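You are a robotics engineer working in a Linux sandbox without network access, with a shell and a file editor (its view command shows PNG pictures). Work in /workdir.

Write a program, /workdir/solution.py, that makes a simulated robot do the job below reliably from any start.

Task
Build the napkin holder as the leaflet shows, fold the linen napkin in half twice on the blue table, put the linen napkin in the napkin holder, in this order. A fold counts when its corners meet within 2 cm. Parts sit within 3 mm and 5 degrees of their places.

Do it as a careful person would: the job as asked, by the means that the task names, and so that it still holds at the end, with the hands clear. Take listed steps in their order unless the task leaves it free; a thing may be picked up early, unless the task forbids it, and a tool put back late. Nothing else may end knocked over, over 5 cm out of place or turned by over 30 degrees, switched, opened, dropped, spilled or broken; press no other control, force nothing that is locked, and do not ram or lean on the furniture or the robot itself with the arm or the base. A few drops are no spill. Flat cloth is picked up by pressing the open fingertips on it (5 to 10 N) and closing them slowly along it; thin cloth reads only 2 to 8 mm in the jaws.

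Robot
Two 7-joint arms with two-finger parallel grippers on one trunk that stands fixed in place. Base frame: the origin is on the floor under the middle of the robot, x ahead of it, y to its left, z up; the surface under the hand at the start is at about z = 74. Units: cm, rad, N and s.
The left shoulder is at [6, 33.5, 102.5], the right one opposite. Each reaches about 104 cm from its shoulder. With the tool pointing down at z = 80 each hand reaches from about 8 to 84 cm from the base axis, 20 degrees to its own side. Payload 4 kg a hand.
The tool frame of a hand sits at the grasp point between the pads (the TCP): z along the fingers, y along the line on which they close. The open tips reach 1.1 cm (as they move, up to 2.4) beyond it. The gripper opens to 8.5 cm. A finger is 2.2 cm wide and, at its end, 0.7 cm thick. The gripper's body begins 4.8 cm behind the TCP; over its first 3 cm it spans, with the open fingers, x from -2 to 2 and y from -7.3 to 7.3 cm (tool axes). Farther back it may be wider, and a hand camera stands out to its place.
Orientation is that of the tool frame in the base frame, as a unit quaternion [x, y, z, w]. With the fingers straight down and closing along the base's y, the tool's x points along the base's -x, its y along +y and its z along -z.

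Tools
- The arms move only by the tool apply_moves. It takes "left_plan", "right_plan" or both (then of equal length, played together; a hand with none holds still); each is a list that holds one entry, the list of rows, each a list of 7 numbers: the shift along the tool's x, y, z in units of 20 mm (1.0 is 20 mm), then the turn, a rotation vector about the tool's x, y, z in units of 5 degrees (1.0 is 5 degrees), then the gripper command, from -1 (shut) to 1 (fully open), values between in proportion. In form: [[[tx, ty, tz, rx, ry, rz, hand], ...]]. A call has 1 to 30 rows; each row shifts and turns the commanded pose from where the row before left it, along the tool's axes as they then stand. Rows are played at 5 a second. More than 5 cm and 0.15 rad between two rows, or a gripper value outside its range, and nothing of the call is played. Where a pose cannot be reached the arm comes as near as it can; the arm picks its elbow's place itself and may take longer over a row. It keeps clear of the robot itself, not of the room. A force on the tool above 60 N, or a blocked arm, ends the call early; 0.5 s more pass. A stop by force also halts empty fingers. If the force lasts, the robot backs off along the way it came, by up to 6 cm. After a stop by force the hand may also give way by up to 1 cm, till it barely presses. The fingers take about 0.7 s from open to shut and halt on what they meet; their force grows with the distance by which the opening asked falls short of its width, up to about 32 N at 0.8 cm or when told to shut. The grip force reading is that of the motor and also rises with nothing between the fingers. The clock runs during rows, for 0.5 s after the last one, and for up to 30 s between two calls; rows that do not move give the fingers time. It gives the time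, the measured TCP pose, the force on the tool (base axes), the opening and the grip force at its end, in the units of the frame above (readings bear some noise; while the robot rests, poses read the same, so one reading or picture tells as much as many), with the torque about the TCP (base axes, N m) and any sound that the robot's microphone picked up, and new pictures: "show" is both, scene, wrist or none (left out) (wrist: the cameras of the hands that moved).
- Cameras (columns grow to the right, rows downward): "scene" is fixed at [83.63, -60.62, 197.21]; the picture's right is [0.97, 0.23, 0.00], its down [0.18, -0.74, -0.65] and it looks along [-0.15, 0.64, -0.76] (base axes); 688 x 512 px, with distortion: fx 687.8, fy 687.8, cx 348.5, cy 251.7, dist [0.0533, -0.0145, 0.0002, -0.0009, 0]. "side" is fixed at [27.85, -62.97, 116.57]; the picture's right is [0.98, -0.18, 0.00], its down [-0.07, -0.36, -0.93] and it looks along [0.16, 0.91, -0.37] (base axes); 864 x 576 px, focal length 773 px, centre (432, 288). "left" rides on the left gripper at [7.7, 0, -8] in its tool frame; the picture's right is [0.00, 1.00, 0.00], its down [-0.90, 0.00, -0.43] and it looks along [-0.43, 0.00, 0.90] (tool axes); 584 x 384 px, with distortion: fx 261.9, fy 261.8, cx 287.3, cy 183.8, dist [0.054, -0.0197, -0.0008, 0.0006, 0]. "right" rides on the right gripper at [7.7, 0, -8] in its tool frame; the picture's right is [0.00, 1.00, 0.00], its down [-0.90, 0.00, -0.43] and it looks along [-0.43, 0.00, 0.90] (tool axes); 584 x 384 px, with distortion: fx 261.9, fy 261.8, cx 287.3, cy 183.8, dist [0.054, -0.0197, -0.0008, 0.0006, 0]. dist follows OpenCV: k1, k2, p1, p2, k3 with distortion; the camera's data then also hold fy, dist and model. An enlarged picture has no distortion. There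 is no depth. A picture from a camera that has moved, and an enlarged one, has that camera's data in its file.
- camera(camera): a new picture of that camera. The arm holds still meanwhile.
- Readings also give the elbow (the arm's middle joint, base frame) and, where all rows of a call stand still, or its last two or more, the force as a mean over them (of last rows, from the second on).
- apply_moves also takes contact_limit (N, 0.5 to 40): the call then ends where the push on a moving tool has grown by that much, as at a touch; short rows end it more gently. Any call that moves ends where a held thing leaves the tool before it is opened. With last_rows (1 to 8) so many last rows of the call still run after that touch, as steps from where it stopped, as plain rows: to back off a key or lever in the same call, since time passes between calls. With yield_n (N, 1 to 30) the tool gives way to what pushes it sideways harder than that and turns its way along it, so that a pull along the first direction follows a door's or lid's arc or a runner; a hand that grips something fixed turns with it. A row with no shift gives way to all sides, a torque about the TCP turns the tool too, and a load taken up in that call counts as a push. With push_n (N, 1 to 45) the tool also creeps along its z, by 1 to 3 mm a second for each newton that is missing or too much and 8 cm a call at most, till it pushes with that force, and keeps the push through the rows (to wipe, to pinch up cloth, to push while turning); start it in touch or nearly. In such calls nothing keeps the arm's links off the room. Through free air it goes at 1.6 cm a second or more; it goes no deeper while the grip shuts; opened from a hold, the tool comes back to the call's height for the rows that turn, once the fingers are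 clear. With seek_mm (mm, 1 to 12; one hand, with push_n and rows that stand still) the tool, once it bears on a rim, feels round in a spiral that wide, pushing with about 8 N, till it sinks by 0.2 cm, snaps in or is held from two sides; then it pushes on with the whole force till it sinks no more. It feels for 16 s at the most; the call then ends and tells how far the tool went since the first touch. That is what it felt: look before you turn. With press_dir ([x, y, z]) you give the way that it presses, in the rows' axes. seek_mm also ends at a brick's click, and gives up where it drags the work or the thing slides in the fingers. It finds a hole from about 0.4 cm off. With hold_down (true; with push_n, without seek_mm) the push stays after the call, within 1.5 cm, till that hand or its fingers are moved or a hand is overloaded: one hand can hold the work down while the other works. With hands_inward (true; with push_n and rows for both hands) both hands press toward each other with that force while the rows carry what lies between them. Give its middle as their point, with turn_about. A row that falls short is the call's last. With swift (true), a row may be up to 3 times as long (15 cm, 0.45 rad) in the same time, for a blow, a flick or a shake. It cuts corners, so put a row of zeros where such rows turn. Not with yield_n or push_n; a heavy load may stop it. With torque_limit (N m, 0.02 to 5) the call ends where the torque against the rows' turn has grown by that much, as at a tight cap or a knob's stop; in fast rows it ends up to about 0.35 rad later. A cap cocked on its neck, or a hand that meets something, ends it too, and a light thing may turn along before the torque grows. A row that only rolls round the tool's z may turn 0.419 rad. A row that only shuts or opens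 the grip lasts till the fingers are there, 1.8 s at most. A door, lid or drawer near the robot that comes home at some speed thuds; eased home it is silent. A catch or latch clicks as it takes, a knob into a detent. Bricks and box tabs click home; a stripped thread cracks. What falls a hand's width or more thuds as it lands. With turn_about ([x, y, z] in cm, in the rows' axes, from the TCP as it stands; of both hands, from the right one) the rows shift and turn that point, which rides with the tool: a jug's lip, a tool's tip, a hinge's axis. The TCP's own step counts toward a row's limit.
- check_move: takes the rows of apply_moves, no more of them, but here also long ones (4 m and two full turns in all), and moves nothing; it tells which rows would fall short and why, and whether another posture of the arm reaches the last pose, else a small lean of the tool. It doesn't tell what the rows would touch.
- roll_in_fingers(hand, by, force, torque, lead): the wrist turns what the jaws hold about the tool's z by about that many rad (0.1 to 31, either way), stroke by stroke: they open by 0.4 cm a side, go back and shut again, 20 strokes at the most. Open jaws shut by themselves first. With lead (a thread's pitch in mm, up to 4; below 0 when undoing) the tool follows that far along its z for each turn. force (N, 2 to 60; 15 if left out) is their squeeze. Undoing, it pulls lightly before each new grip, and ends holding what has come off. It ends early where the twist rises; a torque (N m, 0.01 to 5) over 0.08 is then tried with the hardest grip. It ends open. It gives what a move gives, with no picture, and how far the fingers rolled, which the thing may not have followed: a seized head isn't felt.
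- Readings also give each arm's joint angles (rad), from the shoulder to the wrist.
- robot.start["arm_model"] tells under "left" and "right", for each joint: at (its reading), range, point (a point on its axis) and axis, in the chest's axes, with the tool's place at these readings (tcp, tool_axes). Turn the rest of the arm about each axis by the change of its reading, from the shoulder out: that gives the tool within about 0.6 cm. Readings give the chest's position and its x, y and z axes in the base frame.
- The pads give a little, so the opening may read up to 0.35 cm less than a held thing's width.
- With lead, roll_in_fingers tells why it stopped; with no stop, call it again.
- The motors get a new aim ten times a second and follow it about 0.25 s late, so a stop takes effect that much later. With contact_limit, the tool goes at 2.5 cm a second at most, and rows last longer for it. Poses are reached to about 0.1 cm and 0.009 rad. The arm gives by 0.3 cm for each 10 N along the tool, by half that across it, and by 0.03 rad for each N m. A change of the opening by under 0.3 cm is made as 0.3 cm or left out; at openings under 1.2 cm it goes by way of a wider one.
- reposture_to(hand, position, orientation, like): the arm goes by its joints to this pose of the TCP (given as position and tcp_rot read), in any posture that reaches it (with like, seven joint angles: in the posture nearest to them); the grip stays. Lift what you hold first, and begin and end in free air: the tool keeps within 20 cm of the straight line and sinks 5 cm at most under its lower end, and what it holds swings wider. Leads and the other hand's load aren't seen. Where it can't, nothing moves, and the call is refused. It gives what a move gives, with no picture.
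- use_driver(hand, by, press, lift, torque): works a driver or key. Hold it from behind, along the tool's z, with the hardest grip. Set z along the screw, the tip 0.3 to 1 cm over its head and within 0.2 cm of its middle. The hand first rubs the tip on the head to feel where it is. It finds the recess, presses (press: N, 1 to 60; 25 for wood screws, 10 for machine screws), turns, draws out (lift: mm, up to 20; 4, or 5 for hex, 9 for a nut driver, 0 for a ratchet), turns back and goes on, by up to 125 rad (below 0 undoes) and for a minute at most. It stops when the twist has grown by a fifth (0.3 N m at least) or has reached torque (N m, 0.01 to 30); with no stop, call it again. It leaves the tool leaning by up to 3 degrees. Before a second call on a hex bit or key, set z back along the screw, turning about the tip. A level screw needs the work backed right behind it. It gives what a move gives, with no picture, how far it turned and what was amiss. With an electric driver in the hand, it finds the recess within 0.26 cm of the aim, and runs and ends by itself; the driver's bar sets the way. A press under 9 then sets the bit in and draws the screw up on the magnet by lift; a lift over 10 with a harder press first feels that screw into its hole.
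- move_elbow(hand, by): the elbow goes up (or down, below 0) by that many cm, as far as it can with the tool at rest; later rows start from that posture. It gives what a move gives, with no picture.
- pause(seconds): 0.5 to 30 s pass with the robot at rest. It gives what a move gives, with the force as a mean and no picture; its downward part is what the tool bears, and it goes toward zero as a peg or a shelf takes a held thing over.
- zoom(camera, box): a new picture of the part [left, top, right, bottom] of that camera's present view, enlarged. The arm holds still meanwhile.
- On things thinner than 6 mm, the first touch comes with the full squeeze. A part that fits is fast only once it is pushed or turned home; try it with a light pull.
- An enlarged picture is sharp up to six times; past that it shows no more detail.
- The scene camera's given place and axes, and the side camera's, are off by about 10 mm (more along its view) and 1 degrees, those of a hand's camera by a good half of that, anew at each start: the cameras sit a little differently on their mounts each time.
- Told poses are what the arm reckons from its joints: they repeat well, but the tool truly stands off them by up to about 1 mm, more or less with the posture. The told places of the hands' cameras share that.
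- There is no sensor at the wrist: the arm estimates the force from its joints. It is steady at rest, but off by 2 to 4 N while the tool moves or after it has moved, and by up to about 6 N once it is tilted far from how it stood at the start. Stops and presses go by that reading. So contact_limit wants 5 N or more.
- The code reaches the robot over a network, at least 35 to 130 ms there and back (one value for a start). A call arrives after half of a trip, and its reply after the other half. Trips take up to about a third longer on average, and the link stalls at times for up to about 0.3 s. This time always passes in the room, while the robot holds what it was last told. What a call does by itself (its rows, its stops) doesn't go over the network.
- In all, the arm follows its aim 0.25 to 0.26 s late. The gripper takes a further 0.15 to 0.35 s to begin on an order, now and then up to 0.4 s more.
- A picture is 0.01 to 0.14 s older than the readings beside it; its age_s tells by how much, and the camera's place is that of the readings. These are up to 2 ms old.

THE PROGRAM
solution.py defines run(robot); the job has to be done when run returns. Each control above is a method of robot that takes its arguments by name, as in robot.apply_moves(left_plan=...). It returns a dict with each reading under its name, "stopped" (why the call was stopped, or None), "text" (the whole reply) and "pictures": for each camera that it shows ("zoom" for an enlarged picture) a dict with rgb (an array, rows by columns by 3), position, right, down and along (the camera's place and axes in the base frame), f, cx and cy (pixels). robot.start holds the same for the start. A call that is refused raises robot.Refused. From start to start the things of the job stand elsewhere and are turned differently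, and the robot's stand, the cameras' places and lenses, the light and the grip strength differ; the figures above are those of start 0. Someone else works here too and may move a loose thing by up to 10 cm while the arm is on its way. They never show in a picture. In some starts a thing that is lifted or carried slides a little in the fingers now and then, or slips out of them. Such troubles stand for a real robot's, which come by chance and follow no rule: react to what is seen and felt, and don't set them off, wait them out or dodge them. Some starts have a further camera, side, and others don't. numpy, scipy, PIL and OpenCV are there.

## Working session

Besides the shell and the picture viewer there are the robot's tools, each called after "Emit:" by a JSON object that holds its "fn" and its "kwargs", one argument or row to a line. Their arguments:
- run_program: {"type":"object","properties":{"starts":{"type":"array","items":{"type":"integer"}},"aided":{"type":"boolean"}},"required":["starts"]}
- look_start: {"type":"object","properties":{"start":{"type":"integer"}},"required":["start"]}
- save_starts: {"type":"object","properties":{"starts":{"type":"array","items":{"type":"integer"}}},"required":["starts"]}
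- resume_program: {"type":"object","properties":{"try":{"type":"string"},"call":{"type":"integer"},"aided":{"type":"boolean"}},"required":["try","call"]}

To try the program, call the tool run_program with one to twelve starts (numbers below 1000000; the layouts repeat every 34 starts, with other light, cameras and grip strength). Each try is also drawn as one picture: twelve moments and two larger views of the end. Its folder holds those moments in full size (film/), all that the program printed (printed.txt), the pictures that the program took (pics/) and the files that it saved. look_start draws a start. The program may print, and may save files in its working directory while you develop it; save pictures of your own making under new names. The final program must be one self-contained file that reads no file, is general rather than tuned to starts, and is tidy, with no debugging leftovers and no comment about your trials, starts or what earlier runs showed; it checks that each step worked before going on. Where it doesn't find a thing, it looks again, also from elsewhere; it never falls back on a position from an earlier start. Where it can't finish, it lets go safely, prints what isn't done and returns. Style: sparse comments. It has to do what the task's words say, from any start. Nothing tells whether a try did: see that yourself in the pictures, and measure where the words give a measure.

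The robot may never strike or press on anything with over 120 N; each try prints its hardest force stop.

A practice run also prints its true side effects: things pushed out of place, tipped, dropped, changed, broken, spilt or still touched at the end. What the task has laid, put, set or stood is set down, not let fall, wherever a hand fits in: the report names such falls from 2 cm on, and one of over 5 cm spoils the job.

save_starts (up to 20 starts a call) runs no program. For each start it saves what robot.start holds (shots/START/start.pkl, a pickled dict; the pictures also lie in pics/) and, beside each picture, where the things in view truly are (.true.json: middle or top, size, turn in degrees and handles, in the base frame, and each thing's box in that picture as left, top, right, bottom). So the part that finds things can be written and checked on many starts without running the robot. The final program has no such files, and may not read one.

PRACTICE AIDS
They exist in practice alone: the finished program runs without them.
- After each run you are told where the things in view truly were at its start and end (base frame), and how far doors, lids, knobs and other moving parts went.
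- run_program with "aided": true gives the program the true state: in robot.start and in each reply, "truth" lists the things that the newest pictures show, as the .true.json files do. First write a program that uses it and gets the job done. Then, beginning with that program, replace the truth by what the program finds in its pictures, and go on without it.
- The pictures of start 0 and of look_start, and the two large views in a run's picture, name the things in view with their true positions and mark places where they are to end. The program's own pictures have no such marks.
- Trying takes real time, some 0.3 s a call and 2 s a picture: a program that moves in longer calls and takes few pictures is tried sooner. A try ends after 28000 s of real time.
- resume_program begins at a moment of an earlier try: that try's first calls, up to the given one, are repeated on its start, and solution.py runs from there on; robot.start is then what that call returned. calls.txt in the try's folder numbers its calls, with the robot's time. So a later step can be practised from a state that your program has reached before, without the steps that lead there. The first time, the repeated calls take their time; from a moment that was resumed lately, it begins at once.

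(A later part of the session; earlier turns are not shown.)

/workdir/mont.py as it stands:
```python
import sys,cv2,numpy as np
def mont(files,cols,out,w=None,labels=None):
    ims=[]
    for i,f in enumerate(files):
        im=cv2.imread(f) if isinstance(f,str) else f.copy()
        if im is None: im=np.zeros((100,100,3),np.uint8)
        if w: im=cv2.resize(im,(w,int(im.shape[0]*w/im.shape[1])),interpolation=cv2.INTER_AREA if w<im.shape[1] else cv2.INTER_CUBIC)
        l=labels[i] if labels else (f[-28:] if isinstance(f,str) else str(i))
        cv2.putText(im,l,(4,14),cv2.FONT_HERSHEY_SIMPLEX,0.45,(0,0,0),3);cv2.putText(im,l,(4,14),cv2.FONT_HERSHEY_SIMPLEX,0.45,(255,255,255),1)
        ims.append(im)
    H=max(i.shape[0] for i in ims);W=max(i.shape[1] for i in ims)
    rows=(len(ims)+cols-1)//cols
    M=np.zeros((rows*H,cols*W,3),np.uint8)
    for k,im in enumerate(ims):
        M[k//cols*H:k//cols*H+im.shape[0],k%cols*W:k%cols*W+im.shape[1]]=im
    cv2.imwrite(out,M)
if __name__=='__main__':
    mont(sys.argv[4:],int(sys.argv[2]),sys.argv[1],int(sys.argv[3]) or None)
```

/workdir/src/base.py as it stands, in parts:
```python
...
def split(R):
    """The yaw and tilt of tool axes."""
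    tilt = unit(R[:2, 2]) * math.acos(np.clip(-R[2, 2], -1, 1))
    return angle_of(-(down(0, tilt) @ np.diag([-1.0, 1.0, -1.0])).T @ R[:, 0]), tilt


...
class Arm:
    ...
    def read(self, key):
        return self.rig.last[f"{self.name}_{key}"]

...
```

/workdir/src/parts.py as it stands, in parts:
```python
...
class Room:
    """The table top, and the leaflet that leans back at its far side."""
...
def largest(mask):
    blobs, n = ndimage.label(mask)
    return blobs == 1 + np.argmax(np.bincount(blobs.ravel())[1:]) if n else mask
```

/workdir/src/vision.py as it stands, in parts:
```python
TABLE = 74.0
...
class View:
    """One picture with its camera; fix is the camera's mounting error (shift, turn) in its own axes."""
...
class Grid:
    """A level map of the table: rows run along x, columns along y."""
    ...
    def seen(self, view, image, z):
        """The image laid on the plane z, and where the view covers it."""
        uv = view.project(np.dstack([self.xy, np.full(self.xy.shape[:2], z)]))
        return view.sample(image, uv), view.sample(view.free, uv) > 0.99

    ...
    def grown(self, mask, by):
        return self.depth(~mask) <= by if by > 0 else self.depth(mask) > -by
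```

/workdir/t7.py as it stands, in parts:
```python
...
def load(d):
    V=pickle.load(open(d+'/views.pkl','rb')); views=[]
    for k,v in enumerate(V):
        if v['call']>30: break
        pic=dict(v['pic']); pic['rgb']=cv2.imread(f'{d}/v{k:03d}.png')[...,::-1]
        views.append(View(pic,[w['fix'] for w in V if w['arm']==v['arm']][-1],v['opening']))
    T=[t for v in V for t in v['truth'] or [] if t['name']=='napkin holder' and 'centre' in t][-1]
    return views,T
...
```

View /workdir/runs/052_start0/film.png

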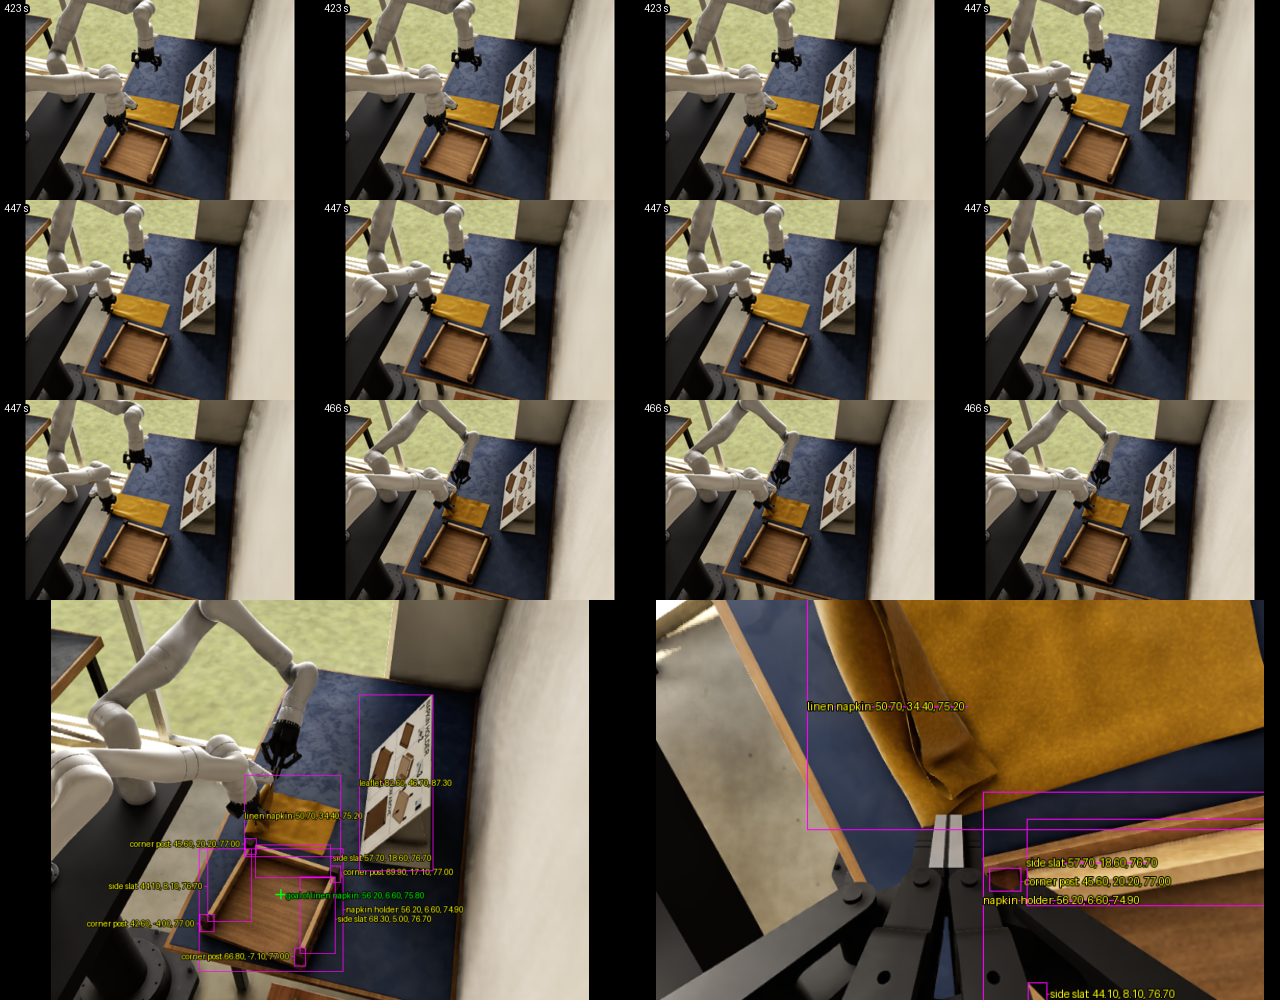

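```bash
cd /workdir && python3 mont.py v/m.png 2 800 runs/052_start0/v001.png runs/052_start0/v002.png runs/051_start0/v001.png runs/051_start0/v003.png; sed -n '/^def run/,$p' runs/051_start0/solution.py; sed -n '220,240p' runs/052_start0/calls.txt
```

```text
def run(robot):
    rig,b,f=restore(robot,'047_start0'); left,right=rig.left,rig.right
    ORDER[:]=[0,1,2,3]
    f.where=np.array([f.near+19,f.lane+9]); o=f.see(40,0)
    middle,n,length,width=o.frame(X); u=perp(n); yaw=angle_of(n)
    end=o.hem(middle,-n,6)+n*0.4
    crease=o.hem(end+n*2.2,-u,1.0); hem=o.hem(end+n*4,u,2.5)-u*0.25
    K0=end+u*(u@(hem-end))
    f.pinch({right:pinch_pose(right,at(crease+u*0.9,TABLE),yaw,3.6)},3.6,drift=at(u*1.8,0))
    shift=-n*(K0[0]-f.near+3.4)
    pose=pinch_pose(left,at(K0+n*(3.4+2.0)-u*3.5,TABLE),yaw-math.pi,4.0); left.width=4
    rig.move({left:[(pose[0]+UP*8,pose[1]),(pose[0]+UP*2,None)],right:[(right.p+UP*0.6,None)]*2}); left.go(pose[0]+UP*0.3,step=0.7); left.push(6,rows=5)
    rig.move({a:[(a.p+at(shift,0),None)] for a in f.hands},step=0.8)
    left.go(left.p+UP*3); f.where=f.where+shift+u*3
    o=f.see(36,0,park=False); snap(f,'dragged','')
    a,c=(o.hem(middle+shift+n*d,u,2.5)-u*0.25 for d in (-11,13)); n=unit(c-a); u=perp(n); yaw=angle_of(n)
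    K1=o.hem(c-u*3.5,n,2.5)+u*3.5-n*0.4; K0=K1-n*(SIDE-0.2); log('K0',K0,'K1',K1)
    W=6.5
    R=down(yaw-math.pi,-u*0.9); flat=down(yaw-math.pi,-u*1.25); grip=K0+n*0.95-u*2.0
    left.width=W
    left.via([jaw_pose(at(grip+u*5,TABLE+z),R,W) for z in (8,2)])
    left.via([jaw_pose(at(grip+u*d,TABLE-3.8),R,W) for d in (5,0.2)],step=1.0,contact_limit=10)
    left.via([jaw_pose(at(grip+u*0.1,TABLE-1),R,W),jaw_pose(at(grip-u*0.1,TABLE+1.2),flat,W)],step=1.0,spin=0.08); snap(f,'raised')
    ws=list(np.linspace(W,0,9))
    rig.play({left:[(*jaw_pose(at(grip-u*0.1,TABLE+1.2),flat,w0),w1) for w0,w1 in zip(ws+[0,0],ws[1:]+[0,0,0])]}); snap(f,'shut','L')
    K1=K1-n*0.7; mid=(K0+K1)/2; r=dist(K0,K1)/2
    side={a:u@(tip_of(a)[:2]-K0) for a in f.hands}; deep={left:0.95,right:2.2}; log(list(side.values()))
    def station(t):
        a=math.pi*t; E=at(mid-n*r*math.cos(a),TABLE+1.1+0.72*r*math.sin(a)); into=at(n*math.cos(a),-math.sin(a))
        tips={h:E+into*deep[h]+at(u*(side[h]-t*(0.1 if h is left else 0.3)),0) for h in f.hands}
        return {left:tip_pose(left,tips[left],yaw-math.pi+(math.pi-0.05)*t,-u*(1.2-0.25*t)),right:tip_pose(right,tips[right],yaw-math.pi*t,u*0.6*min(1,3*t))}
    f.carry([station(t/8) for t in range(1,9)],2.0); snap(f,'placed','L')
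    plans={}
    for a in f.hands:
        tip,R=tip_of(a),a.R
        plans[a]=[(*jaw_pose(tip,R,w0),w1) for w0,w1 in ((0.7,0),(1.4,0.7),(2.0,1.4),(2,2),(2,2))]
    rig.play(plans)
    rig.move({left:[(left.p+at(u*3.5,0.1),None),(left.p+at(u*5-n*3,8),None)],right:[within(right,right.p+at(-u*3,1.5),right.R),within(right,right.p+at(-u*4-n*4,10),right.R)]},step=1.2)
    f.where=mid+n*9-u*9; o=f.see(34,0); snap(f,'F2','')
    middle, axis, _, width = o.frame(X)
    u, yaw, poses = perp(axis), angle_of(axis) - QUARTER, {}
    for arm, side, least in ((right, -1, 0.3), (left, 1, 0.0)):
        spot = o.hem(middle + u * side * (width / 2 - 2.2), -axis, 0.8) + axis * 2.5
        poses[arm] = pinch_pose(arm, at(spot, TABLE), yaw, 6.4, least)
    f.pinch(poses, 6.4, drift=at(3.2 * axis, 0)); snap(f,'plowed')
    start, angle = f.take_up_line()
    f.carry([f.hold(start + axis, angle, 8), f.hold(start + axis * 5, angle, 20)]); snap(f,'hung')
    angle = QUARTER + wrap(f.base.yaw, QUARTER)
    u = heading(angle)
    ahead, start = -perp(u), f.base.centre[:2] - u * f.span / 2
    f.carry([f.hold(start + ahead * d, angle, h, b) for d, h, b in ((-23, 20, 0), (-23, 13, 0), (-11, 10, 0.1), (-3, 7, 0.2), (4, 3.4, 0.3))]); snap(f,'in')
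    f.release(ahead, ((0, 0.6), (0.2, 1.5), (0.8, 2.5), (1.5, 3.5), (2.2, 4), (3, 4)))
    left.width=8.5; rig.move({right:[(right.p+UP*5,None),((26,-34,108),down(-2.5))],left:[(left.p+UP*5,None),overhead(left,f.base.centre[:2],32)]}); snap(f,'end'); log(K(rig))
220 424.1 s apply_moves
221 424.2 s camera
222 429.1 s apply_moves
223 430.6 s apply_moves
224 432.3 s apply_moves
225 434.7 s apply_moves
226 438.1 s apply_moves
227 439.4 s apply_moves
228 441.0 s apply_moves
229 442.8 s apply_moves
230 443.6 s apply_moves
231 447.1 s apply_moves
232 447.2 s camera
233 451.9 s apply_moves
234 456.8 s apply_moves
235 459.0 s apply_moves
236 461.6 s apply_moves
237 461.8 s camera
238 465.9 s apply_moves
```

View /workdir/v/m.png

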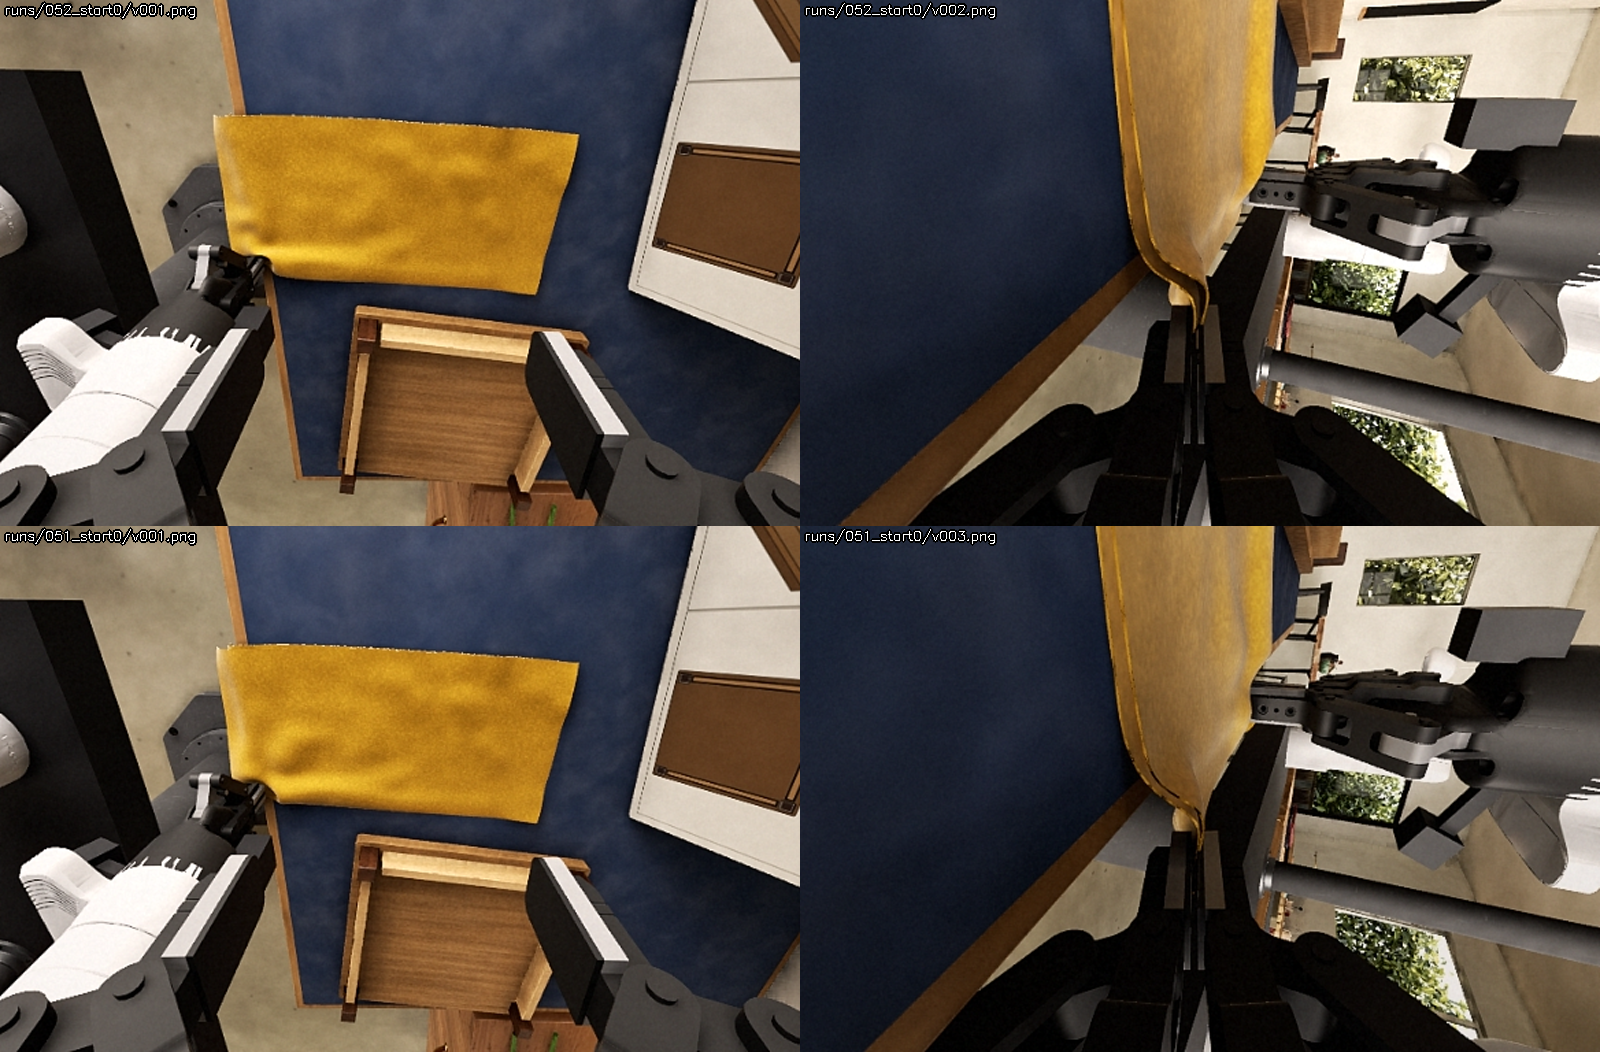

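```bash
cd /workdir && cat > t11.py <<'E'
exec(open('mock.py').read())
import json,glob
for d,(rd,T) in rooms.items():
    s=int(d.split('start')[-1].strip('/'))%34
    tr=json.load(open(glob.glob(f'/workdir/shots/{s}/pics/*scene*.true.json')[0]))
    tr=tr if isinstance(tr,list) else tr.get('things',tr)
    t=[x for x in tr if x['name']=='blue table'][0]
    print(d,round(rd['near'],2),round(rd['right'],1),{k:v for k,v in t.items() if k in('top','size','yaw','centre')},T['centre'],T['yaw'])
E
python3 t11.py
```

```text
runs/039_start0 35.0 -9.7 {'top': [68.5, 49.0, 74.0], 'size': [68.0, 118.0], 'yaw': 180.0} [56.6, 6.3, 74.9] -6.0
runs/039_start13 34.4 -9.4 {'top': [68.5, 49.0, 74.0], 'size': [68.0, 118.0], 'yaw': 180.0} [53.2, 15.9, 74.9] 3.0
runs/039_start15 35.0 -9.4 {'top': [68.5, 49.0, 74.0], 'size': [68.0, 118.0], 'yaw': 180.0} [53.0, 14.7, 74.9] 140.0
runs/039_start16 29.9 -9.4 {'top': [63.5, 49.0, 74.0], 'size': [68.0, 118.0], 'yaw': 180.0} [49.5, 8.9, 74.9] 158.0
runs/039_start19 29.9 -9.4 {'top': [63.5, 49.0, 74.0], 'size': [68.0, 118.0], 'yaw': 180.0} [47.9, 11.1, 74.9] 51.0
runs/039_start20 35.0 -14.5 {'top': [68.5, 44.0, 74.0], 'size': [68.0, 118.0], 'yaw': -180.0} [55.2, 9.0, 74.9] -80.0
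runs/039_start25 35.0 -9.4 {'top': [68.5, 49.0, 74.0], 'size': [68.0, 118.0], 'yaw': 180.0} [52.5, 7.8, 74.9] 92.0
runs/039_start27 24.8 -4.6 {'top': [58.5, 54.0, 74.0], 'size': [68.0, 118.0], 'yaw': -180.0} [43.5, 12.9, 74.9] -117.0
runs/039_start3 35.0 -9.4 {'top': [68.5, 49.0, 74.0], 'size': [68.0, 118.0], 'yaw': 180.0} [55.9, 12.4, 74.9] -78.0
runs/039_start33 35.0 -14.5 {'top': [68.5, 44.0, 74.0], 'size': [68.0, 118.0], 'yaw': 180.0} [53.6, 3.5, 74.9] 15.0
runs/039_start8 29.9 -9.4 {'top': [63.5, 49.0, 74.0], 'size': [68.0, 118.0], 'yaw': 180.0} [45.4, 16.2, 74.9] -85.0
runs/039_start9 35.0 -4.3 {'top': [68.5, 54.0, 74.0], 'size': [68.0, 118.0], 'yaw': 180.0} [51.3, 14.3, 74.9] -86.0
runs/040_start0 35.0 -9.7 {'top': [68.5, 49.0, 74.0], 'size': [68.0, 118.0], 'yaw': 180.0} [56.6, 6.3, 74.9] -6.0
runs/040_start13 34.7 -9.4 {'top': [68.5, 49.0, 74.0], 'size': [68.0, 118.0], 'yaw': 180.0} [53.1, 7.3, 74.9] 0.0
runs/040_start15 35.0 -9.4 {'top': [68.5, 49.0, 74.0], 'size': [68.0, 118.0], 'yaw': 180.0} [53.7, 12.3, 74.9] 138.0
runs/040_start16 29.9 -9.4 {'top': [63.5, 49.0, 74.0], 'size': [68.0, 118.0], 'yaw': 180.0} [49.5, 8.9, 74.9] 158.0
runs/040_start19 29.9 -9.4 {'top': [63.5, 49.0, 74.0], 'size': [68.0, 118.0], 'yaw': 180.0} [48.0, 11.2, 74.9] 50.0
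runs/040_start20 35.0 -14.5 {'top': [68.5, 44.0, 74.0], 'size': [68.0, 118.0], 'yaw': -180.0} [54.4, 3.8, 74.9] -88.0
runs/040_start23 34.7 -9.4 {'top': [68.5, 49.0, 74.0], 'size': [68.0, 118.0], 'yaw': 180.0} [53.8, 10.8, 74.9] -34.0
runs/040_start25 34.7 -9.4 {'top': [68.5, 49.0, 74.0], 'size': [68.0, 118.0], 'yaw': 180.0} [52.5, 6.8, 74.9] 91.0
runs/040_start3 35.0 -9.4 {'top': [68.5, 49.0, 74.0], 'size': [68.0, 118.0], 'yaw': 180.0} [55.6, 9.0, 74.9] -83.0
runs/040_start33 35.0 -14.5 {'top': [68.5, 44.0, 74.0], 'size': [68.0, 118.0], 'yaw': 180.0} [53.6, 3.5, 74.9] 15.0
runs/040_start61 25.1 -4.6 {'top': [58.5, 54.0, 74.0], 'size': [68.0, 118.0], 'yaw': -180.0} [43.7, 13.1, 74.9] -118.0
runs/040_start7 34.1 -5.2 {'top': [68.5, 54.0, 74.0], 'size': [68.0, 118.0], 'yaw': 180.0} [54.8, 13.5, 74.9] 81.0
```

```bash
cd /workdir && cat > t12.py <<'E'
exec(open('mock.py').read())
import glob
for d in sorted(glob.glob('/workdir/runs/04[07]_start*')):
    try: V=pickle.load(open(d+'/views.pkl','rb'))
    except Exception: continue
    fix={v['arm']:v['fix'] for v in V}
    k=[i for i,v in enumerate(V) if np.any(v['fix'])][0]
    views=[]
    for i,v in enumerate(V[:k]):
        pic=dict(v['pic']); pic['rgb']=cv2.imread(f'{d}/v{i:03d}.png')[...,::-1]
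        views.append(View(pic,fix[v['arm']],v['opening']))
    grid=Grid((14, -22), (96, 112), 0.3)
    L=[grid.seen(v,v.thing,TABLE) for v in views]
    votes=sum((m<-0.5)&ok for m,ok in L); n=sum(ok*1 for m,ok in L)
    blue=(votes>0)&(2*votes>=n)
    blue=largest(grid.grown(grid.grown(blue,-0.7),0.7))
    first=grid.xy[np.argmax(blue,0),0,0][blue.any(0)]
    near=np.percentile(first,30)
    print(d[-12:],np.percentile(first,[10,20,30,50]).round(2), first[abs(first-near)<0.5].mean().round(2), round(Room(views).near,2))
E
python3 t12.py
```

```text
s/040_start0 [35.  35.  35.3 35.3] 35.23 35.0
/040_start13 [35. 35. 35. 35.] 34.99 34.7
/040_start15 [35. 35. 35. 35.] 35.04 35.0
/040_start16 [29.9 29.9 30.2 30.2] 30.12 29.9
/040_start19 [29.9 30.2 30.2 30.2] 30.16 29.9
/040_start20 [35. 35. 35. 35.] 35.02 35.0
/040_start23 [35. 35. 35. 35.] 35.02 34.7
/040_start25 [35. 35. 35. 35.] 35.03 34.7
s/040_start3 [35.  35.  35.  35.3] 35.14 35.0
/040_start33 [35. 35. 35. 35.] 34.99 35.0
/040_start61 [25.4 25.4 25.4 25.4] 25.44 25.1
s/040_start7 [35. 35. 35. 35.] 34.99 34.1
s/047_start0 [35.  35.  35.3 35.3] 35.22 35.0
/047_start15 [35. 35. 35. 35.] 35.06 35.0
/047_start16 [29.9 30.2 30.2 30.2] 30.14 29.9
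/047_start19 [29.9  30.08 30.2  30.2 ] 30.14 29.9
/047_start20 [35. 35. 35. 35.] 35.03 35.0
/047_start23 [35. 35. 35. 35.] 35.01 34.4
/047_start25 [35. 35. 35. 35.] 35.02 35.0
/047_start28 [35. 35. 35. 35.] 35.04 35.0
s/047_start3 [35. 35. 35. 35.] 35.12 35.0
/047_start61 [25.4 25.4 25.4 25.4] 25.43 23.9
s/047_start8 [29.9 30.2 30.2 30.5] 30.25 29.9
s/047_start9 [35.  35.  35.3 35.3] 35.2 34.4
```

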